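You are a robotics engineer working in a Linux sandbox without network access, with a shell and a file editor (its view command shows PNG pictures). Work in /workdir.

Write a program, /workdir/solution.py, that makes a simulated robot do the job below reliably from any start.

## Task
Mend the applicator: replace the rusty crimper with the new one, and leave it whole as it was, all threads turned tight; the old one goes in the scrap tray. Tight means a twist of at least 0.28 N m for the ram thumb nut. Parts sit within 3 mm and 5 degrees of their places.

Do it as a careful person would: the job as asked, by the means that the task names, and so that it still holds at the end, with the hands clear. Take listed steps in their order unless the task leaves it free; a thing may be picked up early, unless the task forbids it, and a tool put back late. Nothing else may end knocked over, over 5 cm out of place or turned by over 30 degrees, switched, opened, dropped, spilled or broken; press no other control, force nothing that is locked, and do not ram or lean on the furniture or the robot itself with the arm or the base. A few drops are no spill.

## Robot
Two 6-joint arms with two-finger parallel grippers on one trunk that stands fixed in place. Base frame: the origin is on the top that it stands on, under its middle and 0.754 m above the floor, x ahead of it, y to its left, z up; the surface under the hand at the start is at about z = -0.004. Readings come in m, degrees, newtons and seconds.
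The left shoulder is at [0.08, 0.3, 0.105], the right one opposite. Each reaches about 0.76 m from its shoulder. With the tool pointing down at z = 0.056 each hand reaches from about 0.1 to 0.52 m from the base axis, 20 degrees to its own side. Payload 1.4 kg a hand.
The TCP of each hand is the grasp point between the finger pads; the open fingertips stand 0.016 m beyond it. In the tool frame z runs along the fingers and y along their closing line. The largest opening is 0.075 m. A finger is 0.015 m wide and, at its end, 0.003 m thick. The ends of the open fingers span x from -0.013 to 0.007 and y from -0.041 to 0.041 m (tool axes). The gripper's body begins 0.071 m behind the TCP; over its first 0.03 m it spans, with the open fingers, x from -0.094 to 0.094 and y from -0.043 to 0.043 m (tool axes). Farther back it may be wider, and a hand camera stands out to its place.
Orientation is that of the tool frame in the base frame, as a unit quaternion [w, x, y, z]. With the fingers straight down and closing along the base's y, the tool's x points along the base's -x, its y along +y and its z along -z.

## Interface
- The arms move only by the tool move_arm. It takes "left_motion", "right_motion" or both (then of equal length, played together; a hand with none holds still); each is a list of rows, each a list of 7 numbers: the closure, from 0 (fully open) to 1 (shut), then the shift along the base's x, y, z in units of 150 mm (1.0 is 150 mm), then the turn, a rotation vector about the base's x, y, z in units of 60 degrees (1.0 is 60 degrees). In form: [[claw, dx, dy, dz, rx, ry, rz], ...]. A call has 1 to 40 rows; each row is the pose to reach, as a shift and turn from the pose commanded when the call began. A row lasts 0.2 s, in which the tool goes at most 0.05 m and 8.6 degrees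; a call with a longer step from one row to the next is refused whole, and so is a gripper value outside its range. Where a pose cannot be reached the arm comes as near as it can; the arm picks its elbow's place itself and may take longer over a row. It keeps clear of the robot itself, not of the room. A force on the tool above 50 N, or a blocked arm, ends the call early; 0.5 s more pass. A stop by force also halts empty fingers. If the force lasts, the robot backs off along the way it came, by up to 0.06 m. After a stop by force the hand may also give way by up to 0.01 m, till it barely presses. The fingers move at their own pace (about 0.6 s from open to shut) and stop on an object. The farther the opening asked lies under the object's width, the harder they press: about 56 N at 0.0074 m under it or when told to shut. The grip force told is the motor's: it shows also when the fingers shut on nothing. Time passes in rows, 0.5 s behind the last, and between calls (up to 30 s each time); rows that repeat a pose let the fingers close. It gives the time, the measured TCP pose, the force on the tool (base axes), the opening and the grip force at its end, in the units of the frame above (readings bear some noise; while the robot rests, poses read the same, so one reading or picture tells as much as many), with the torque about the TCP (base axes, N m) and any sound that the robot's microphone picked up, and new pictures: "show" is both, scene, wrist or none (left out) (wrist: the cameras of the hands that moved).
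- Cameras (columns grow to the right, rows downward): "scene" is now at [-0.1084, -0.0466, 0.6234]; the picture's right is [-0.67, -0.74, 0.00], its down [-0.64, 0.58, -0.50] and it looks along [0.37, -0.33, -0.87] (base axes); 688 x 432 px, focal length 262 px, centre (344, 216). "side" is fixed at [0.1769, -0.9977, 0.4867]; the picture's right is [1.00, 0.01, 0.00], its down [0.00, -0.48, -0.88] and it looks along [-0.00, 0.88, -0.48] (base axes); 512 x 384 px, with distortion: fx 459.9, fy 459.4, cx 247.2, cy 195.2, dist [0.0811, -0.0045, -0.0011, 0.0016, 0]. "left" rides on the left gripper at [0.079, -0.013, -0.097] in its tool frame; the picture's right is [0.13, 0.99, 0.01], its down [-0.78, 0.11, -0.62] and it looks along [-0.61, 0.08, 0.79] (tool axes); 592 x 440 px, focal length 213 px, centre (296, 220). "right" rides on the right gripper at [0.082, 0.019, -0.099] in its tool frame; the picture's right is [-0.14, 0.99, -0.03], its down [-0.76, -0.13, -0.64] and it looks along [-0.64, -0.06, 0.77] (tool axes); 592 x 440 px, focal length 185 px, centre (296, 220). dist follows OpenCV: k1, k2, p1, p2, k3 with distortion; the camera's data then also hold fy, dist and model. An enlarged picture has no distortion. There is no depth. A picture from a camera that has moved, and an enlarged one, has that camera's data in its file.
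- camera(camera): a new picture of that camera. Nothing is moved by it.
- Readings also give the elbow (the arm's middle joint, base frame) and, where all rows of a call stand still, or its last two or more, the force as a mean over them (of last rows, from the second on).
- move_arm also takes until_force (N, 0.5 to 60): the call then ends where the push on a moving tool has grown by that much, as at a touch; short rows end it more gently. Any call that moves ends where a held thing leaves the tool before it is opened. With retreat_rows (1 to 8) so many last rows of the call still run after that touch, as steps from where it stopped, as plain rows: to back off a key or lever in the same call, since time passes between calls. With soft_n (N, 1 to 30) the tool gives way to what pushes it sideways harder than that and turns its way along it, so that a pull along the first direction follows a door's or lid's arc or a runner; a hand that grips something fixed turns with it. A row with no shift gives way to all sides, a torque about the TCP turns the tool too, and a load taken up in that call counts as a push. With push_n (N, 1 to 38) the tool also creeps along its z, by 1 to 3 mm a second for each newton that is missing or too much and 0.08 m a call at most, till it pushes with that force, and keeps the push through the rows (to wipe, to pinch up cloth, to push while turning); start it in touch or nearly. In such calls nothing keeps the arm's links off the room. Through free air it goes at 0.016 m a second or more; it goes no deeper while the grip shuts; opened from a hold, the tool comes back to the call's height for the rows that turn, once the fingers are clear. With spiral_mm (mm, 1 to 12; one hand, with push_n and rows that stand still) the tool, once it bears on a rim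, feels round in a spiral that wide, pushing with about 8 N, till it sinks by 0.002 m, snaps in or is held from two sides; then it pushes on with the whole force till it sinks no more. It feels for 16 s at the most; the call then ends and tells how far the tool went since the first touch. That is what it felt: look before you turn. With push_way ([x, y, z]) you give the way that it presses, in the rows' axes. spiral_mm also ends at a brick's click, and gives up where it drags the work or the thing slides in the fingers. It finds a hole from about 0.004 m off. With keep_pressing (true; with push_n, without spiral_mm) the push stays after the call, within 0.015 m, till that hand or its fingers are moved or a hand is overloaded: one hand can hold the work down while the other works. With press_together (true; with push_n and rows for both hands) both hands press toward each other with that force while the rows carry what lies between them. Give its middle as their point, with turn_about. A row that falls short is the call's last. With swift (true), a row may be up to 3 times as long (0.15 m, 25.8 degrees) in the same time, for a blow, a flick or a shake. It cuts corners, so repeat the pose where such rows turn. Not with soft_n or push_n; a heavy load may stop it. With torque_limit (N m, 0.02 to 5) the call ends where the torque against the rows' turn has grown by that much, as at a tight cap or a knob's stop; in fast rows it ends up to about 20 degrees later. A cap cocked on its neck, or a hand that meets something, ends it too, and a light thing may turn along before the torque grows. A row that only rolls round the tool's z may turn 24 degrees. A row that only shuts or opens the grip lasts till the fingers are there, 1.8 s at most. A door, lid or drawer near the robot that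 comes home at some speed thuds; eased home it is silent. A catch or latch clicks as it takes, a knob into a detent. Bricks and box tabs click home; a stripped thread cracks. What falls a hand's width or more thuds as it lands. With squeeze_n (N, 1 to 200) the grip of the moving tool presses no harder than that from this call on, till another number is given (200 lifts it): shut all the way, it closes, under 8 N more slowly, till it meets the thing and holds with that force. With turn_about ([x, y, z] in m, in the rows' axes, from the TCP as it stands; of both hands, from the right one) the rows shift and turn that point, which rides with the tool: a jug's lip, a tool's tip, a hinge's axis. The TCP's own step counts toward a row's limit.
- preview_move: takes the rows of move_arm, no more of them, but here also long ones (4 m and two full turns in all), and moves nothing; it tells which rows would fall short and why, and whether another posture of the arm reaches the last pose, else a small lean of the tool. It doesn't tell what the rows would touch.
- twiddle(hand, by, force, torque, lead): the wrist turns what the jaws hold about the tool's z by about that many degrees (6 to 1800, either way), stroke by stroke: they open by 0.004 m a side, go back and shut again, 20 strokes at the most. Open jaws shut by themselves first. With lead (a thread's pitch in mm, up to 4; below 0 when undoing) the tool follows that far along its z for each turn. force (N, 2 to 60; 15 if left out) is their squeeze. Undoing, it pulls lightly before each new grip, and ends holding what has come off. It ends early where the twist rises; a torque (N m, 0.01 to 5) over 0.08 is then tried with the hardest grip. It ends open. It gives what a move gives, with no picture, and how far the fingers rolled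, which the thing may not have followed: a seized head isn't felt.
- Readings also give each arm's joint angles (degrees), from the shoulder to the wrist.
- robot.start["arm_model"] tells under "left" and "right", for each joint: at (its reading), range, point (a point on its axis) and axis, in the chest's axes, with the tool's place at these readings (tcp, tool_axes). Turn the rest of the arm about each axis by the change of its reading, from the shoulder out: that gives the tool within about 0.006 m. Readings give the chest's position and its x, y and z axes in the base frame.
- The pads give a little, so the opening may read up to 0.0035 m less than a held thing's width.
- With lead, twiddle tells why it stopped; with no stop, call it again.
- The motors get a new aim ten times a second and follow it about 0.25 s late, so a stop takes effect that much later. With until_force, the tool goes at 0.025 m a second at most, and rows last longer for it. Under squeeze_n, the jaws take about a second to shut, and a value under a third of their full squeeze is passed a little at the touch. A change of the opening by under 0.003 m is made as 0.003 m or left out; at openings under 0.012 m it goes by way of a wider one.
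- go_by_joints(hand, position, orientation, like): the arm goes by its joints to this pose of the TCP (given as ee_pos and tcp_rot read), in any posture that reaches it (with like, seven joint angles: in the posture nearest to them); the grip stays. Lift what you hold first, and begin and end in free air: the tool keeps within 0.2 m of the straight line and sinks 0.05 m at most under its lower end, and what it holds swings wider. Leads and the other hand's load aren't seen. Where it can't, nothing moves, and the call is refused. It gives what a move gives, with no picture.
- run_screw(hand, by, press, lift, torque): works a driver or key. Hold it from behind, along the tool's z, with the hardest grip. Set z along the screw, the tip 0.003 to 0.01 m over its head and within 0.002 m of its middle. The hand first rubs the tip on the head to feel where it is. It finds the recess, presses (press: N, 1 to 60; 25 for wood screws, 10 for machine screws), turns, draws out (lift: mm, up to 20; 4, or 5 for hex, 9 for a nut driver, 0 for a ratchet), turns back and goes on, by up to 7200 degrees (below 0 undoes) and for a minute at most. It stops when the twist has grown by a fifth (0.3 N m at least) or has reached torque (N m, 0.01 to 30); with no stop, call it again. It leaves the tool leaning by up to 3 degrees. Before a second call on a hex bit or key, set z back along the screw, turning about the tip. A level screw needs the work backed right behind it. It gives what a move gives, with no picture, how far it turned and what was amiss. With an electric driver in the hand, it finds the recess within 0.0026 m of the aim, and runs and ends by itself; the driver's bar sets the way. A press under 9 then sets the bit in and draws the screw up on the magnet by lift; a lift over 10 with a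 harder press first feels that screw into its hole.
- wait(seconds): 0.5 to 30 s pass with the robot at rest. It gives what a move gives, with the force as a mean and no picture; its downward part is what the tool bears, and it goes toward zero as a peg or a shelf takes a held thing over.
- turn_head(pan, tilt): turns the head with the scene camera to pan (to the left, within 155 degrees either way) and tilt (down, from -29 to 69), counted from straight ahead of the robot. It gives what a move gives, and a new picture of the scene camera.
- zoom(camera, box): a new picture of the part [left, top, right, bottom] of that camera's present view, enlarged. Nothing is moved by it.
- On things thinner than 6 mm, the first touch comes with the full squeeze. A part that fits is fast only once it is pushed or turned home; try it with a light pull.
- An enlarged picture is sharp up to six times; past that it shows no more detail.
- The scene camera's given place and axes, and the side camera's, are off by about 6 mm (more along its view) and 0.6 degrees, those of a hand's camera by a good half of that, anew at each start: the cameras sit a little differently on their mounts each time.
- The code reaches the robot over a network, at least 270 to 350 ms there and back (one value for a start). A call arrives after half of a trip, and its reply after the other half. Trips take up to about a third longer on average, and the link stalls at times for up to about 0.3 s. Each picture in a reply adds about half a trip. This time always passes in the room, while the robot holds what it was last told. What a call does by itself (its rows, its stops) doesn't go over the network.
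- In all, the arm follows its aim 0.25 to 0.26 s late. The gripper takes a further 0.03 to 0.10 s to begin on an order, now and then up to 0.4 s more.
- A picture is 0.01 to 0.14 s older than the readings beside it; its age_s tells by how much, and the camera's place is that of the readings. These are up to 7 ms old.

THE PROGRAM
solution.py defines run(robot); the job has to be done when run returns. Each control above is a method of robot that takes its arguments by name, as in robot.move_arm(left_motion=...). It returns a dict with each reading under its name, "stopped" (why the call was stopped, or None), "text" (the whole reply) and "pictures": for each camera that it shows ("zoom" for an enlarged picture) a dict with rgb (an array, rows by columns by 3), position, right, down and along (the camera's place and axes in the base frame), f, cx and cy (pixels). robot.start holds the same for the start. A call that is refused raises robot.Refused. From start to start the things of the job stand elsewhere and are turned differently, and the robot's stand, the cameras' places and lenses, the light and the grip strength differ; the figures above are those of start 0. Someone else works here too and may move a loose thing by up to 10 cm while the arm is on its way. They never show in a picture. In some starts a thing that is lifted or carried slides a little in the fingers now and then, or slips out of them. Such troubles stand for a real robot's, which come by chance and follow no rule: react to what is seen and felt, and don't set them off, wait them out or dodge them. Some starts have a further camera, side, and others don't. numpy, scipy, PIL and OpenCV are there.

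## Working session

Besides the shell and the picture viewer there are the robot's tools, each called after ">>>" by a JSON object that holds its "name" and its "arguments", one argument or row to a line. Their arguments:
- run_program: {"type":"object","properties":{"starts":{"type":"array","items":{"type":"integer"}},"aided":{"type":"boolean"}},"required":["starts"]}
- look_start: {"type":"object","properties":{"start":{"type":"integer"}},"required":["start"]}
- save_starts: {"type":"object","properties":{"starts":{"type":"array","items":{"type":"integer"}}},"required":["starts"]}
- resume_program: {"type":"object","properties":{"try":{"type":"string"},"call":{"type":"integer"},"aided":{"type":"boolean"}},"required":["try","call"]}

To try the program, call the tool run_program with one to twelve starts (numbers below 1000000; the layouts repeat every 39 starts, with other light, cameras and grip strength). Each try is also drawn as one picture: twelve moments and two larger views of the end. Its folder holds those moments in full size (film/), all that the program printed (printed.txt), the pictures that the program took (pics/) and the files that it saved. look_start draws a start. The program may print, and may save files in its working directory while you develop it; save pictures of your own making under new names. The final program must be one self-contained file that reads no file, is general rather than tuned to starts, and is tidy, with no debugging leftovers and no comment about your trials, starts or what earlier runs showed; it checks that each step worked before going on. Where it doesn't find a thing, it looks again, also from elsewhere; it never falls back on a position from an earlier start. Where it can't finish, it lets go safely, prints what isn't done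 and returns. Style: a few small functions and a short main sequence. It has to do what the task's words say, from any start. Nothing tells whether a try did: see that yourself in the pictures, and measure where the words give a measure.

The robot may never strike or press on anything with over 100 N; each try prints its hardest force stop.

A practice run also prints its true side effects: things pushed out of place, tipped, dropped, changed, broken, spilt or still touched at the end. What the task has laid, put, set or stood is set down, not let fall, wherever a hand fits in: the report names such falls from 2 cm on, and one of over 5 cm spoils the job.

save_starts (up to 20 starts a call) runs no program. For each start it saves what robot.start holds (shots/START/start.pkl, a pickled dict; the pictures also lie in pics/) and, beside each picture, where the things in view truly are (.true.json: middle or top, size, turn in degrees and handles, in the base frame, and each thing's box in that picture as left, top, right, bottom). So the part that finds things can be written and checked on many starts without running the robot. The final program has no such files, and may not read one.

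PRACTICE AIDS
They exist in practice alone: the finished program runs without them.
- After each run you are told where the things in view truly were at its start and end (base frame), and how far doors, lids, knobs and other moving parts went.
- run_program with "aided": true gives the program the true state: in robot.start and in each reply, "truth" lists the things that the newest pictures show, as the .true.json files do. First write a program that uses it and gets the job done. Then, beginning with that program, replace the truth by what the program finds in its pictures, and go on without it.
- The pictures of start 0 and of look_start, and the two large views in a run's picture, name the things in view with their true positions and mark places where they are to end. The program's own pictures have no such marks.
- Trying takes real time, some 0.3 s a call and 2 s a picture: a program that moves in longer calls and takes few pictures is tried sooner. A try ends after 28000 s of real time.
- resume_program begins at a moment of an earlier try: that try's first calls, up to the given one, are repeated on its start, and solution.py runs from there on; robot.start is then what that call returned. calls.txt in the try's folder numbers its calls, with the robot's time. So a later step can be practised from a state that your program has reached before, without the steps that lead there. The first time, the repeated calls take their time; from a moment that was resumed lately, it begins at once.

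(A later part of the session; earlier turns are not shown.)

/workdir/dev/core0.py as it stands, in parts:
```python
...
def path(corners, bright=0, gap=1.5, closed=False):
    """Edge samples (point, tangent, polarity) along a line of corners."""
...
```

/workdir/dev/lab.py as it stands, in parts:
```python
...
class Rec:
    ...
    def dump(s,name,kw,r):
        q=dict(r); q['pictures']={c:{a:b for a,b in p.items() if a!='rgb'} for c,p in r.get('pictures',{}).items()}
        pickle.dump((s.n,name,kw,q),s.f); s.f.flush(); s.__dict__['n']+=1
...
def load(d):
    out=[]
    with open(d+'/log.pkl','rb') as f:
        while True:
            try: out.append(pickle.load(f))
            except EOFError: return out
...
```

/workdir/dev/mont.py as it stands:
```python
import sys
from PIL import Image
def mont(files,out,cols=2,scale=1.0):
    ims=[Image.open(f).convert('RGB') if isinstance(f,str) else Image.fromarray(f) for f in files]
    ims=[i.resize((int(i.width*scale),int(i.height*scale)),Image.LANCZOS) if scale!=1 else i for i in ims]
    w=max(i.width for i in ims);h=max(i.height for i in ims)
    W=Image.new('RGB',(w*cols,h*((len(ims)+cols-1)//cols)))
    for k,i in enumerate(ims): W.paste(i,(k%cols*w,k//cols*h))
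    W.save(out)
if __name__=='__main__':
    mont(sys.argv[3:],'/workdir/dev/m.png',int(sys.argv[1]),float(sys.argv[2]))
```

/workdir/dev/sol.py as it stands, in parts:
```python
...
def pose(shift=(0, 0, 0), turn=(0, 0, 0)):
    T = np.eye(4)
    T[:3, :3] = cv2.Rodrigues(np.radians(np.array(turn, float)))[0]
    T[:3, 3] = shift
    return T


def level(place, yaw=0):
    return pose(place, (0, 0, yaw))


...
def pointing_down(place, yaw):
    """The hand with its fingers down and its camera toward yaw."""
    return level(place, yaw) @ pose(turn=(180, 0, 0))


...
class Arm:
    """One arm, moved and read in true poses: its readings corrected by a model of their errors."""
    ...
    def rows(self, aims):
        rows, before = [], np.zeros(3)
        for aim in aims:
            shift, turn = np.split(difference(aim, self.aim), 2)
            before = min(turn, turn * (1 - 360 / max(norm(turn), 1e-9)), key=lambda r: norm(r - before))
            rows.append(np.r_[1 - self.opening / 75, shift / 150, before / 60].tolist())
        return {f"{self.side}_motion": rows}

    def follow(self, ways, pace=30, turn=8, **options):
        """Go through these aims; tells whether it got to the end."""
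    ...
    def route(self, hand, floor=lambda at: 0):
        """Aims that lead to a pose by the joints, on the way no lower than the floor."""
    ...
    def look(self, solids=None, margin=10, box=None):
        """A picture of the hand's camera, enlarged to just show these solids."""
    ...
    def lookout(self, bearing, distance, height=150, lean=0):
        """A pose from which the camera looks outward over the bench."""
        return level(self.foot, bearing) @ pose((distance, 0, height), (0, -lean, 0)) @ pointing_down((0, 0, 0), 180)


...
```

>>> {"name": "run_program", "arguments": {
  "starts": [1,42,47,40,79,82,86,81],
  "aided": true
}}

```text
start 1: the program ran to its end; ended at 338 s after 192 calls; force stops 0; side effects: none; picture: runs/019_start1/film.png
truly, at the start (base frame, m): crimper middle [0.331, -0.053, 0.012], turned 66.0 degrees; blue spacer middle [0.253, 0.201, 0.039], turned -96.0 degrees; outer punch middle [0.252, 0.187, 0.047], turned -96.0 degrees; clamp plate middle [0.253, 0.201, 0.055], turned -96.0 degrees; ram thumb nut middle [0.255, 0.227, 0.068], turned -73.0 degrees; ram thumb nut middle [0.25, 0.175, 0.067], turned -96.0 degrees; rusty crimper middle [0.251, 0.184, 0.031], turned -96.0 degrees; scrap tray top [0.266, 0.465, 0.0], turned -135.0 degrees; leaflet middle [0.54, 0.169, 0.125], turned -98.0 degrees; dowels bin middle [0.59, -0.302, 0.06], turned -95.0 degrees; scrap tray middle [0.266, 0.465, 0.011], turned -135.0 degrees; anvils bin middle [0.575, -0.463, 0.06], turned -95.0 degrees; crimper rest middle [0.33, -0.061, 0.002], turned -120.0 degrees; spacers bin middle [0.606, -0.141, 0.06], turned -96.0 degrees; guides bin middle [0.666, 0.468, 0.06], turned -96.0 degrees
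truly, at the end (base frame, m): crimper middle [0.331, -0.053, 0.012], turned 66.0 degrees; blue spacer middle [0.253, 0.201, 0.039], turned -96.0 degrees; outer punch middle [0.252, 0.187, 0.047], turned -96.0 degrees; clamp plate middle [0.253, 0.201, 0.055], turned -96.0 degrees; ram thumb nut middle [0.255, 0.227, 0.068], turned -73.0 degrees; ram thumb nut middle [0.25, 0.175, 0.067], turned -157.0 degrees; rusty crimper middle [0.251, 0.184, 0.031], turned -96.0 degrees; scrap tray top [0.266, 0.465, 0.0], turned -135.0 degrees; scrap tray middle [0.266, 0.465, 0.011], turned -135.0 degrees; dowels bin middle [0.59, -0.302, 0.06], turned -95.0 degrees; anvils bin middle [0.575, -0.463, 0.06], turned -95.0 degrees; crimper rest middle [0.33, -0.061, 0.002], turned -120.0 degrees; spacers bin middle [0.606, -0.141, 0.06], turned -96.0 degrees; leaflet middle [0.54, 0.169, 0.125], turned -98.0 degrees; guides bin middle [0.666, 0.468, 0.06], turned -96.0 degrees

start 42: the program ran to its end; ended at 302 s after 182 calls; force stops 0; side effects: none; picture: runs/019_start42/film.png
truly, at the start (base frame, m): crimper middle [0.344, -0.505, 0.017], turned -63.0 degrees; blue spacer middle [0.292, -0.285, 0.042], turned -86.0 degrees; outer punch middle [0.293, -0.299, 0.05], turned -86.0 degrees; clamp plate middle [0.292, -0.285, 0.058], turned -86.0 degrees; ram thumb nut middle [0.29, -0.259, 0.072], turned -145.0 degrees; ram thumb nut middle [0.293, -0.31, 0.07], turned -86.0 degrees; rusty crimper middle [0.293, -0.302, 0.034], turned -86.0 degrees; scrap tray top [0.183, -0.058, 0.003], turned -61.0 degrees; leaflet middle [0.537, -0.275, 0.128], turned -88.0 degrees; crimper rest middle [0.342, -0.501, 0.006], turned -63.0 degrees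; shims bin middle [0.636, 0.369, 0.064], turned -86.0 degrees; pawls bin middle [0.646, 0.207, 0.064], turned -87.0 degrees; scrap tray middle [0.183, -0.058, 0.012], turned -61.0 degrees; guides bin middle [0.657, 0.045, 0.064], turned -87.0 degrees; spacers bin middle [0.695, -0.565, 0.064], turned -87.0 degrees
truly, at the end (base frame, m): crimper middle [0.344, -0.505, 0.017], turned -63.0 degrees; blue spacer middle [0.292, -0.285, 0.042], turned -86.0 degrees; outer punch middle [0.293, -0.299, 0.05], turned -87.0 degrees; clamp plate middle [0.292, -0.285, 0.058], turned -87.0 degrees; ram thumb nut middle [0.29, -0.259, 0.072], turned -145.0 degrees; ram thumb nut middle [0.293, -0.31, 0.07], turned -153.0 degrees; rusty crimper middle [0.293, -0.302, 0.034], turned -86.0 degrees; scrap tray top [0.183, -0.058, 0.003], turned -61.0 degrees; scrap tray middle [0.183, -0.058, 0.012], turned -61.0 degrees; shims bin middle [0.636, 0.369, 0.064], turned -86.0 degrees; pawls bin middle [0.646, 0.207, 0.064], turned -87.0 degrees; leaflet middle [0.537, -0.275, 0.128], turned -88.0 degrees; guides bin middle [0.657, 0.045, 0.064], turned -87.0 degrees; crimper rest middle [0.342, -0.501, 0.006], turned -63.0 degrees

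start 47: the program ran to its end; ended at 335 s after 187 calls; force stops 0; side effects: none; picture: runs/019_start47/film.png
truly, at the start (base frame, m): crimper middle [0.227, 0.108, 0.009], turned -103.0 degrees; blue spacer middle [0.306, 0.231, 0.035], turned -97.0 degrees; outer punch middle [0.304, 0.217, 0.043], turned -97.0 degrees; clamp plate middle [0.306, 0.231, 0.051], turned -97.0 degrees; ram thumb nut middle [0.309, 0.256, 0.065], turned -171.0 degrees; ram thumb nut middle [0.303, 0.206, 0.063], turned -97.0 degrees; rusty crimper middle [0.304, 0.214, 0.027], turned -97.0 degrees; scrap tray top [0.268, 0.519, -0.004], turned -96.0 degrees; leaflet middle [0.558, 0.201, 0.124], turned -94.0 degrees; dowels bin middle [0.632, -0.279, 0.057], turned -96.0 degrees; crimper rest middle [0.213, 0.136, -0.002], turned -85.0 degrees; anvils bin middle [0.613, -0.44, 0.057], turned -96.0 degrees; scrap tray middle [0.268, 0.519, 0.007], turned -96.0 degrees; spacers bin middle [0.651, -0.119, 0.057], turned -98.0 degrees; guides bin middle [0.725, 0.489, 0.057], turned -97.0 degrees
truly, at the end (base frame, m): crimper middle [0.227, 0.108, 0.009], turned -103.0 degrees; blue spacer middle [0.306, 0.231, 0.035], turned -97.0 degrees; outer punch middle [0.304, 0.217, 0.043], turned -97.0 degrees; clamp plate middle [0.306, 0.231, 0.051], turned -97.0 degrees; ram thumb nut middle [0.309, 0.256, 0.065], turned -171.0 degrees; ram thumb nut middle [0.303, 0.206, 0.063], turned -153.0 degrees; rusty crimper middle [0.304, 0.214, 0.027], turned -97.0 degrees; scrap tray top [0.268, 0.519, -0.004], turned -96.0 degrees; scrap tray middle [0.268, 0.519, 0.007], turned -96.0 degrees; dowels bin middle [0.632, -0.279, 0.057], turned -96.0 degrees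; anvils bin middle [0.613, -0.44, 0.057], turned -96.0 degrees; crimper rest middle [0.213, 0.136, -0.002], turned -85.0 degrees; spacers bin middle [0.651, -0.119, 0.057], turned -98.0 degrees; leaflet middle [0.558, 0.201, 0.124], turned -94.0 degrees

start 40: the program ran to its end; ended at 315 s after 185 calls; force stops 0; side effects: none; picture: runs/019_start40/film.png
truly, at the start (base frame, m): crimper middle [0.331, -0.053, 0.012], turned 66.0 degrees; blue spacer middle [0.253, 0.201, 0.039], turned -96.0 degrees; outer punch middle [0.252, 0.187, 0.047], turned -96.0 degrees; clamp plate middle [0.253, 0.201, 0.055], turned -96.0 degrees; ram thumb nut middle [0.255, 0.227, 0.068], turned -73.0 degrees; ram thumb nut middle [0.25, 0.175, 0.067], turned -96.0 degrees; rusty crimper middle [0.251, 0.184, 0.031], turned -96.0 degrees; scrap tray top [0.266, 0.465, 0.0], turned -135.0 degrees; leaflet middle [0.54, 0.169, 0.125], turned -98.0 degrees; dowels bin middle [0.59, -0.302, 0.06], turned -95.0 degrees; scrap tray middle [0.266, 0.465, 0.011], turned -135.0 degrees; anvils bin middle [0.575, -0.463, 0.06], turned -95.0 degrees; crimper rest middle [0.33, -0.061, 0.002], turned -120.0 degrees; spacers bin middle [0.606, -0.141, 0.06], turned -96.0 degrees; guides bin middle [0.666, 0.468, 0.06], turned -96.0 degrees
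truly, at the end (base frame, m): crimper middle [0.331, -0.053, 0.012], turned 66.0 degrees; blue spacer middle [0.253, 0.201, 0.039], turned -96.0 degrees; outer punch middle [0.252, 0.187, 0.047], turned -96.0 degrees; clamp plate middle [0.253, 0.201, 0.055], turned -96.0 degrees; ram thumb nut middle [0.255, 0.227, 0.068], turned -73.0 degrees; ram thumb nut middle [0.25, 0.175, 0.067], turned -151.0 degrees; rusty crimper middle [0.251, 0.184, 0.031], turned -96.0 degrees; scrap tray top [0.266, 0.465, 0.0], turned -135.0 degrees; scrap tray middle [0.266, 0.465, 0.011], turned -135.0 degrees; dowels bin middle [0.59, -0.302, 0.06], turned -95.0 degrees; anvils bin middle [0.575, -0.463, 0.06], turned -95.0 degrees; crimper rest middle [0.33, -0.061, 0.002], turned -120.0 degrees; spacers bin middle [0.606, -0.141, 0.06], turned -96.0 degrees; leaflet middle [0.54, 0.169, 0.125], turned -98.0 degrees; guides bin middle [0.666, 0.468, 0.06], turned -96.0 degrees

start 79: the program ran to its end; ended at 120 s after 63 calls; force stops 0; side effects: none; picture: runs/019_start79/film.png
truly, at the start (base frame, m): crimper middle [0.331, -0.053, 0.012], turned 66.0 degrees; blue spacer middle [0.253, 0.201, 0.039], turned -96.0 degrees; outer punch middle [0.252, 0.187, 0.047], turned -96.0 degrees; clamp plate middle [0.253, 0.201, 0.055], turned -96.0 degrees; ram thumb nut middle [0.255, 0.227, 0.068], turned -73.0 degrees; ram thumb nut middle [0.25, 0.175, 0.067], turned -96.0 degrees; rusty crimper middle [0.251, 0.184, 0.031], turned -96.0 degrees; scrap tray top [0.266, 0.465, 0.0], turned -135.0 degrees; leaflet middle [0.54, 0.169, 0.125], turned -98.0 degrees; dowels bin middle [0.59, -0.302, 0.06], turned -95.0 degrees; scrap tray middle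 [0.266, 0.465, 0.011], turned -135.0 degrees; anvils bin middle [0.575, -0.463, 0.06], turned -95.0 degrees; crimper rest middle [0.33, -0.061, 0.002], turned -120.0 degrees; spacers bin middle [0.606, -0.141, 0.06], turned -96.0 degrees; guides bin middle [0.666, 0.468, 0.06], turned -96.0 degrees
truly, at the end (base frame, m): crimper middle [0.331, -0.053, 0.012], turned 66.0 degrees; blue spacer middle [0.253, 0.201, 0.039], turned -96.0 degrees; outer punch middle [0.252, 0.187, 0.047], turned -96.0 degrees; clamp plate middle [0.253, 0.201, 0.055], turned -96.0 degrees; ram thumb nut middle [0.255, 0.227, 0.068], turned -73.0 degrees; ram thumb nut middle [0.25, 0.175, 0.067], turned -147.0 degrees; rusty crimper middle [0.251, 0.184, 0.031], turned -96.0 degrees; scrap tray top [0.266, 0.465, 0.0], turned -135.0 degrees; scrap tray middle [0.266, 0.465, 0.011], turned -135.0 degrees; dowels bin middle [0.59, -0.302, 0.06], turned -95.0 degrees; anvils bin middle [0.575, -0.463, 0.06], turned -95.0 degrees; crimper rest middle [0.33, -0.061, 0.002], turned -120.0 degrees; spacers bin middle [0.606, -0.141, 0.06], turned -96.0 degrees; leaflet middle [0.54, 0.169, 0.125], turned -98.0 degrees; guides bin middle [0.666, 0.468, 0.06], turned -96.0 degrees

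start 82: the program ran to its end; ended at 251 s after 139 calls; force stops 0; side effects: none; picture: runs/019_start82/film.png
truly, at the start (base frame, m): crimper middle [0.211, 0.119, 0.013], turned 73.0 degrees; blue spacer middle [0.264, 0.347, 0.042], turned -91.0 degrees; outer punch middle [0.264, 0.332, 0.051], turned -91.0 degrees; clamp plate middle [0.264, 0.347, 0.059], turned -91.0 degrees; ram thumb nut middle [0.265, 0.373, 0.071], turned -91.0 degrees; ram thumb nut middle [0.264, 0.32, 0.072], turned 29.0 degrees; rusty crimper middle [0.264, 0.328, 0.034], turned -91.0 degrees; scrap tray top [0.185, 0.623, 0.001], turned -84.0 degrees; leaflet middle [0.533, 0.344, 0.139], turned -91.0 degrees; anvils bin middle [0.641, -0.287, 0.057], turned -90.0 degrees; crimper rest middle [0.201, 0.135, 0.003], turned -89.0 degrees; dowels bin middle [0.644, -0.125, 0.057], turned -90.0 degrees; spacers bin middle [0.646, 0.037, 0.057], turned -91.0 degrees; scrap tray middle [0.185, 0.623, 0.01], turned -84.0 degrees; guides bin middle [0.653, 0.649, 0.057], turned -91.0 degrees
truly, at the end (base frame, m): crimper middle [0.211, 0.119, 0.013], turned 73.0 degrees; blue spacer middle [0.264, 0.347, 0.042], turned -91.0 degrees; outer punch middle [0.264, 0.332, 0.051], turned -91.0 degrees; clamp plate middle [0.264, 0.347, 0.059], turned -91.0 degrees; ram thumb nut middle [0.265, 0.373, 0.071], turned -149.0 degrees; ram thumb nut middle [0.264, 0.32, 0.072], turned 29.0 degrees; rusty crimper middle [0.264, 0.328, 0.033], turned -91.0 degrees; scrap tray top [0.185, 0.623, 0.001], turned -84.0 degrees; scrap tray middle [0.185, 0.623, 0.01], turned -84.0 degrees; anvils bin middle [0.641, -0.287, 0.057], turned -90.0 degrees; dowels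 bin middle [0.644, -0.125, 0.057], turned -90.0 degrees; crimper rest middle [0.201, 0.135, 0.003], turned -89.0 degrees; leaflet middle [0.533, 0.344, 0.139], turned -91.0 degrees; spacers bin middle [0.646, 0.037, 0.057], turned -91.0 degrees

start 86: the program ran to its end; ended at 327 s after 192 calls; force stops 0; side effects: none; picture: runs/019_start86/film.png
truly, at the start (base frame, m): crimper middle [0.227, 0.108, 0.009], turned -103.0 degrees; blue spacer middle [0.306, 0.231, 0.035], turned -97.0 degrees; outer punch middle [0.304, 0.217, 0.043], turned -97.0 degrees; clamp plate middle [0.306, 0.231, 0.051], turned -97.0 degrees; ram thumb nut middle [0.309, 0.256, 0.065], turned -171.0 degrees; ram thumb nut middle [0.303, 0.206, 0.063], turned -97.0 degrees; rusty crimper middle [0.304, 0.214, 0.027], turned -97.0 degrees; scrap tray top [0.268, 0.519, -0.004], turned -96.0 degrees; leaflet middle [0.558, 0.201, 0.124], turned -94.0 degrees; dowels bin middle [0.632, -0.279, 0.057], turned -96.0 degrees; crimper rest middle [0.213, 0.136, -0.002], turned -85.0 degrees; anvils bin middle [0.613, -0.44, 0.057], turned -96.0 degrees; scrap tray middle [0.268, 0.519, 0.007], turned -96.0 degrees; spacers bin middle [0.651, -0.119, 0.057], turned -98.0 degrees; guides bin middle [0.725, 0.489, 0.057], turned -97.0 degrees
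truly, at the end (base frame, m): crimper middle [0.227, 0.108, 0.009], turned -103.0 degrees; blue spacer middle [0.306, 0.231, 0.035], turned -97.0 degrees; outer punch middle [0.304, 0.217, 0.043], turned -97.0 degrees; clamp plate middle [0.306, 0.231, 0.051], turned -97.0 degrees; ram thumb nut middle [0.309, 0.256, 0.065], turned -171.0 degrees; ram thumb nut middle [0.303, 0.206, 0.063], turned -151.0 degrees; rusty crimper middle [0.304, 0.214, 0.027], turned -97.0 degrees; scrap tray middle [0.268, 0.519, 0.007], turned -96.0 degrees; dowels bin middle [0.632, -0.279, 0.057], turned -96.0 degrees; anvils bin middle [0.613, -0.44, 0.057], turned -96.0 degrees; crimper rest middle [0.213, 0.136, -0.002], turned -85.0 degrees; spacers bin middle [0.651, -0.119, 0.057], turned -98.0 degrees; leaflet middle [0.558, 0.201, 0.124], turned -94.0 degrees

start 81: the program ran to its end; ended at 324 s after 187 calls; force stops 0; side effects: none; picture: runs/019_start81/film.png
truly, at the start (base frame, m): crimper middle [0.344, -0.505, 0.017], turned -63.0 degrees; blue spacer middle [0.292, -0.285, 0.042], turned -86.0 degrees; outer punch middle [0.293, -0.299, 0.05], turned -86.0 degrees; clamp plate middle [0.292, -0.285, 0.058], turned -86.0 degrees; ram thumb nut middle [0.29, -0.259, 0.072], turned -145.0 degrees; ram thumb nut middle [0.293, -0.31, 0.07], turned -86.0 degrees; rusty crimper middle [0.293, -0.302, 0.034], turned -86.0 degrees; scrap tray top [0.183, -0.058, 0.003], turned -61.0 degrees; leaflet middle [0.537, -0.275, 0.128], turned -88.0 degrees; crimper rest middle [0.342, -0.501, 0.006], turned -63.0 degrees; shims bin middle [0.636, 0.369, 0.064], turned -86.0 degrees; pawls bin middle [0.646, 0.207, 0.064], turned -87.0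 degrees; scrap tray middle [0.183, -0.058, 0.012], turned -61.0 degrees; guides bin middle [0.657, 0.045, 0.064], turned -87.0 degrees; spacers bin middle [0.695, -0.565, 0.064], turned -87.0 degrees
truly, at the end (base frame, m): crimper middle [0.344, -0.505, 0.017], turned -63.0 degrees; blue spacer middle [0.292, -0.285, 0.042], turned -86.0 degrees; outer punch middle [0.293, -0.299, 0.05], turned -87.0 degrees; clamp plate middle [0.292, -0.285, 0.058], turned -87.0 degrees; ram thumb nut middle [0.29, -0.259, 0.072], turned -145.0 degrees; ram thumb nut middle [0.293, -0.31, 0.07], turned -159.0 degrees; rusty crimper middle [0.293, -0.302, 0.034], turned -86.0 degrees; scrap tray top [0.183, -0.058, 0.003], turned -61.0 degrees; scrap tray middle [0.183, -0.058, 0.012], turned -61.0 degrees; shims bin middle [0.636, 0.369, 0.064], turned -86.0 degrees; pawls bin middle [0.646, 0.207, 0.064], turned -87.0 degrees; leaflet middle [0.537, -0.275, 0.128], turned -88.0 degrees; guides bin middle [0.657, 0.045, 0.064], turned -87.0 degrees; crimper rest middle [0.342, -0.501, 0.006], turned -63.0 degrees
```

```bash
cd /workdir && python - <<'E'
import pickle,glob,numpy as np
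np.set_printoptions(precision=1,suppress=True,linewidth=220)
for f in sorted(glob.glob('runs/019_*/tq.pkl')):
    D=pickle.load(open(f,'rb'));print(f[9:-7],'grip',D[0][4],'first',D[0][3][:,1].astype(int),(100*D[0][3][:,2]).astype(int))
    tot=D[0][3][-1,1]
    for sign,x,tips,r,g,k in D[1:]:
        tot+=r[-1,1]
        print('  ',x,tips,'tot',int(tot),' '.join('%2d'%t for t in 100*r[:,2]),'dx',r[-1,4:7],'gap %.1f'%r[-1,3])
E
```

```text
start1 grip 55.7 first [ -4 -11] [18 40]
   -3 6 tot -30 17 33 42 39 47 56 57 52 49 41 35 31 22 37 39 53 dx [-3.1 -0.1  0.3] gap 24.0
   -3 3 tot -43 18 28 23 23 37 44 74 66 72 77 78 81 60 53 40 32 dx [ 4.2 -0.5  0. ] gap 24.4
   -6 3 tot -49 25 54 66 49 45 41 30 22 28 34 45 70 60 60 61 48 dx [ 4.9 -1.  -0.4] gap 24.2
   0 3 tot -54 30 42 59 65 71 56 56 45 34 23 20 36 49 62 73 67 dx [-1.7  0.3  0.3] gap 24.2
   0 6 tot -58 16 30 36 53 76 69 67 53 48 41 37 19 27 37 53 64 dx [-2.2  0.3 -0.2] gap 24.0
   -3 6 tot -61 19 26 24 44 48 57 64 65 56 46 40 41 28 24 36 48 dx [-3.2 -0.  -0.3] gap 23.8
start40 grip 56.4 first [-4] [26]
   -3 6 tot -29 13 20 26 27 28 37 35 24 22 28 34 48 47 48 49 60 dx [-3.1 -0.8 -0. ] gap 24.1
   -3 3 tot -36 19 23 22 25 37 54 54 62 59 55 50 43 38 23 21 25 dx [-3.3 -0.5 -0.1] gap 23.8
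   -6 3 tot -40 20 51 30 28 21 23 33 47 53 60 56 43 38 35 26 28 dx [ 4.1 -1.3 -0.1] gap 24.1
   0 3 tot -45 26 47 50 40 34 28 18 28 40 52 62 63 59 52 39 39 dx [-2.2 -0.8  0.1] gap 24.4
   0 6 tot -50 24 57 61 56 46 42 31 27 22 33 38 54 57 59 55 47 dx [-2.3 -1.1  0.4] gap 24.4
   -3 6 tot -54 19 40 47 59 63 53 46 37 32 26 22 33 39 57 57 60 dx [-4.1 -0.7  0.2] gap 24.1
start42 grip 59.1 first [-8] [28]
   -3 6 tot -36 17 21 36 21 25 28 28 36 35 38 43 45 52 56 57 63 dx [ 1.3 -1.  -0.2] gap 23.9
   -3 3 tot -48 26 15 21 31 51 70 64 70 77 77 90 57 47 36 32 25 dx [ 4.  -1.1 -0.7] gap 24.2
   -6 3 tot -53 42 53 59 43 30 32 26 36 44 44 59 65 57 53 47 35 dx [ 3.7 -1.2 -0.3] gap 24.2
   0 3 tot -59 36 55 65 57 52 41 36 28 26 28 46 52 61 66 59 53 dx [-2.4 -0.6  0.1] gap 24.2
   0 6 tot -63 23 37 56 75 67 55 52 44 35 28 21 31 41 55 66 69 dx [-2.1 -0.4 -0.4] gap 23.9
   -3 6 tot -66 17 22 32 52 54 65 61 56 51 38 28 21 22 35 44 62 dx [-3.7 -0.7 -0.6] gap 23.7
start47 grip 53.0 first [ -7 -16] [17 25]
   -3 6 tot -38 18 22 23 24 41 33 39 41 43 45 55 56 66 65 55 53 dx [-1.2 -1.   0.7] gap 24.2
   -3 3 tot -47 23 36 48 57 67 66 73 70 48 40 30 24 21 24 47 42 dx [ 4.  -1.7 -0.1] gap 23.9
   -6 3 tot -49 21 28 21 27 37 56 61 63 66 49 34 33 33 25 28 37 dx [ 2.4 -1.5  0.1] gap 23.9
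   0 3 tot -51 33 31 28 24 22 38 54 69 57 56 44 36 30 24 24 25 dx [-2.7 -0.5  0.8] gap 23.7
   0 6 tot -53 36 39 30 27 20 31 52 55 72 56 49 44 36 23 23 17 dx [-2.6 -0.5  0.8] gap 23.9
   -3 6 tot -55 37 48 37 30 18 25 30 44 60 63 61 49 38 40 25 17 dx [-4.9 -0.6  0.4] gap 23.9
start79 grip 56.4 first [ -7 -16] [14 36]
   -3 6 tot -51 20 28 27 38 44 52 49 54 57 68 79 74 79 84 92 dx [-0.3 -1.2  0.5] gap 24.1
start81 grip 58.8 first [ -8 -17] [20 35]
   -3 6 tot -39 23 25 37 43 42 46 54 54 52 47 40 38 27 31 40 61 dx [-3.2 -0.5  0.3] gap 23.8
   -3 3 tot -49 23 35 35 28 37 45 60 62 73 74 67 55 52 42 39 32 dx [-2.8 -0.2  0.2] gap 24.1
   -6 3 tot -56 28 53 57 57 40 39 33 37 44 59 59 60 70 68 62 50 dx [ 3.5 -1.1 -0.2] gap 24.1
   0 3 tot -63 40 56 65 77 64 72 56 43 38 30 27 31 56 62 71 76 dx [-1.5 -0.6 -0.3] gap 24.1
   0 6 tot -69 26 31 36 56 60 74 73 66 59 54 52 33 23 31 43 59 dx [-1.3 -0.5 -0.7] gap 23.8
   -3 6 tot -73 28 37 33 38 43 52 64 68 74 75 54 47 44 30 28 34 dx [-3.4 -0.4 -0. ] gap 23.8
start82 grip 51.4 first [ -7 -16] [17 27]
   -3 6 tot -45 17 31 32 38 43 48 52 56 61 73 69 56 71 64 60 48 dx [-2.5 -1.1 -0.2] gap 25.1
   -3 3 tot -51 38 66 64 67 60 51 57 55 64 81 92 dx [-2.7 -1.  -0.2] gap 25.1
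   -6 3 tot -55 28 61 73 69 72 74 66 51 48 56 70 77 92 dx [-4.5 -1.4  1. ] gap 25.1
   0 3 tot -55 26 61 94 dx [ 1.  -1.3  0. ] gap 25.1
   0 6 tot -56 35 71 88 97 dx [ 0.4 -1.4  0.7] gap 25.4
   -3 6 tot -56 28 63 93 dx [ 0.3 -1.4  0.4] gap 25.1
start86 grip 52.7 first [ -8 -16] [21 26]
   -3 6 tot -37 21 20 23 20 38 37 35 34 42 47 55 52 60 57 50 42 dx [-1.7 -0.6 -0.5] gap 24.4
   -3 3 tot -43 27 40 46 56 60 50 42 37 28 30 21 26 36 57 56 55 dx [-4.3 -0.6 -0. ] gap 24.1
   -6 3 tot -48  9 26 35 41 67 61 77 57 46 41 30 24 19 24 37 45 dx [ 1.6 -1.3 -0.1] gap 23.8
   0 3 tot -51 17 23 23 28 38 62 59 57 56 46 35 27 25 22 26 36 dx [-1.1 -0.5  0. ] gap 23.8
   0 6 tot -54 21 27 25 18 30 42 54 61 56 55 40 36 28 17 21 18 dx [-3.   0.1  1. ] gap 23.8
   -3 6 tot -57 24 34 27 28 19 31 42 53 62 55 59 40 37 28 17 17 dx [-4.3 -0.5  0.9] gap 23.8
```

```bash
cd /workdir
cat > /workdir/solution.py <<'E'
import sys,re,pickle; sys.path.insert(0,'/workdir/dev')
from sol import *
def run(robot):
    out={}
    for side,B in(('left',(-30,-60,-90)),('right',(-30,))):
      arm=Arm(robot,side);arm.sag=arm.sag*0
      for b in B:
        arm.follow(arm.route(arm.lookout(max(b,-60),190,100)))
        for lean,z in ((0,20),(0,30),(8,30),(15,30),(22,30)):
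          for roll in range(-105,106,15):
            def H(r,z): return level(arm.foot,b)@pose((r,0,z),(0,lean,0))@pointing_down((0,0,0),180+roll)
            rs=np.arange(180,50,-4)
            hs=[H(180,50),H(180,z)]+[H(r,z) for r in rs]
            t=robot.preview_move(**arm.rows(hs))['text']
            m=re.search(r'row (\d+): ([^;]*)',t)
            out[side,b,lean,z,roll]=(0,'') if not m else (rs[max(int(m.group(1))-3,0)]+4,m.group(2))
    pickle.dump(out,open('map.pkl','wb'))
    arm=Arm(robot,'left');arm.reply=robot.wait(seconds=.5);arm.aim=arm.told
    arm.follow(arm.route(level(arm.foot,-30)@pointing_down((150,0,70),180+45)));arm.look()
    arm.follow(arm.route(level(arm.foot,-30)@pointing_down((150,0,70),180+100)));arm.look()
E
```

```text
(no output)
```

>>> {"name": "run_program", "arguments": {
  "starts": [17],
  "aided": true
}}

```text
start 17: the program ran to its end; ended at 136 s after 312 calls; force stops 0; side effects: none; picture: runs/020_start17/film.png
truly, at the start (base frame, m): crimper middle [0.153, 0.237, 0.015], turned -113.0 degrees; blue spacer middle [0.25, 0.332, 0.041], turned -92.0 degrees; outer punch middle [0.25, 0.317, 0.05], turned -92.0 degrees; clamp plate middle [0.25, 0.332, 0.058], turned -92.0 degrees; ram thumb nut middle [0.251, 0.358, 0.072], turned -147.0 degrees; ram thumb nut middle [0.249, 0.306, 0.071], turned 1.0 degrees; rusty crimper middle [0.249, 0.314, 0.033], turned -92.0 degrees; scrap tray top [0.34, 0.529, 0.001], turned -75.0 degrees; leaflet middle [0.526, 0.327, 0.122], turned -86.0 degrees; anvils bin middle [0.612, -0.311, 0.062], turned -91.0 degrees; scrap tray middle [0.34, 0.529, 0.01], turned -75.0 degrees; crimper rest middle [0.164, 0.232, 0.004], turned -80.0 degrees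; dowels bin middle [0.618, -0.149, 0.062], turned -92.0 degrees; spacers bin middle [0.624, 0.013, 0.062], turned -93.0 degrees; guides bin middle [0.646, 0.624, 0.062], turned -93.0 degrees
truly, at the end (base frame, m): crimper middle [0.153, 0.237, 0.015], turned -113.0 degrees; blue spacer middle [0.25, 0.332, 0.041], turned -92.0 degrees; outer punch middle [0.25, 0.317, 0.05], turned -92.0 degrees; clamp plate middle [0.25, 0.332, 0.058], turned -92.0 degrees; ram thumb nut middle [0.251, 0.358, 0.072], turned -147.0 degrees; ram thumb nut middle [0.249, 0.306, 0.071], turned 1.0 degrees; rusty crimper middle [0.249, 0.314, 0.033], turned -92.0 degrees; scrap tray top [0.34, 0.529, 0.001], turned -75.0 degrees; crimper rest middle [0.164, 0.232, 0.004], turned -80.0 degrees; leaflet middle [0.526, 0.327, 0.122], turned -86.0 degrees; scrap tray middle [0.34, 0.529, 0.01], turned -75.0 degrees; anvils bin middle [0.612, -0.311, 0.062], turned -91.0 degrees
```

```bash
cd /workdir && python - <<'E'
import pickle,glob,collections
M=pickle.load(open(glob.glob('runs/020_*/map.pkl')[0],'rb'))
print(' '*22,' '.join('%4d'%r for r in range(-105,106,15)))
for k in dict.fromkeys(k[:4] for k in M):
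    print('%-22s'%(k,),' '.join('%3d%s'%(M[(*k,r)][0],' ' if 'body' in M[(*k,r)][1] else '*') for r in range(-105,106,15)))
E
python dev/mont.py 2 1 $(ls runs/020_start17/pics/*.png | tail -2)
```

```text
                       -105  -90  -75  -60  -45  -30  -15    0   15   30   45   60   75   90  105
('left', -30, 0, 20)   140  136  124  116  124  156  164  164  136  104  100  116  128  132  136 
('left', -30, 0, 30)   136  132  128  120  116  152  160  160  132   84  100  120  128  132  136 
('left', -30, 8, 30)   128  120  120  112  104  136  148  144  112   76   92  108  120  124  128 
('left', -30, 15, 30)  120  112  112  104  100  124  132  128  100   68   84  100  112  116  116 
('left', -30, 22, 30)  108  104  104  100  100  108  116  116   84   60   76   96  104  104  108 
('left', -60, 0, 20)   172  160  152  156  148  156  164  164  136  104  100  116  132  152  156 
('left', -60, 0, 30)   164  156  152  152  144  152  160  160  132   92  100  120  128  148  152 
('left', -60, 8, 30)   156  152  144  144  140  140  148  144  112   92   92  108  124  140  144 
('left', -60, 15, 30)  148  148  140  140  140  132  132  132  100   92   84  104  124  136  140 
('left', -60, 22, 30)  144  144  140  140  140  132  124  116  100   88   80   96  128  140  140 
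('left', -90, 0, 20)   172  172  168  184  184  156  164  184  184  128  144  160  168  168  172 
('left', -90, 0, 30)   168  164  164  184  140  152  160  184  184  128  144  156  164  168  168 
('left', -90, 8, 30)   164  184  184  184  184  140  184  184  184  128  140  152  160  160  164 
('left', -90, 15, 30)  184  184  184  184  184  184  184  184  184  128  140  152  156  156  160 
('left', -90, 22, 30)  184  184  184  184  184  184  184  184  184  184  144  152  156  156  156 
('right', -30, 0, 20)  140  132  128  116  112  108  136  164  164  156  124  116  124  128  136 
('right', -30, 0, 30)  136  132  128  120  108  104  128  160  160  152  116  120  128  128  136 
('right', -30, 8, 30)  128  120  120  108  104  100  112  144  148  136  104  112  120  120  128 
('right', -30, 15, 30) 116  112  112  100  100   96  100  128  132  124   92  104  112  112  116 
('right', -30, 22, 30) 108  104  104  100   96   96   88  112  116  108   80   96  104  104  108 
```

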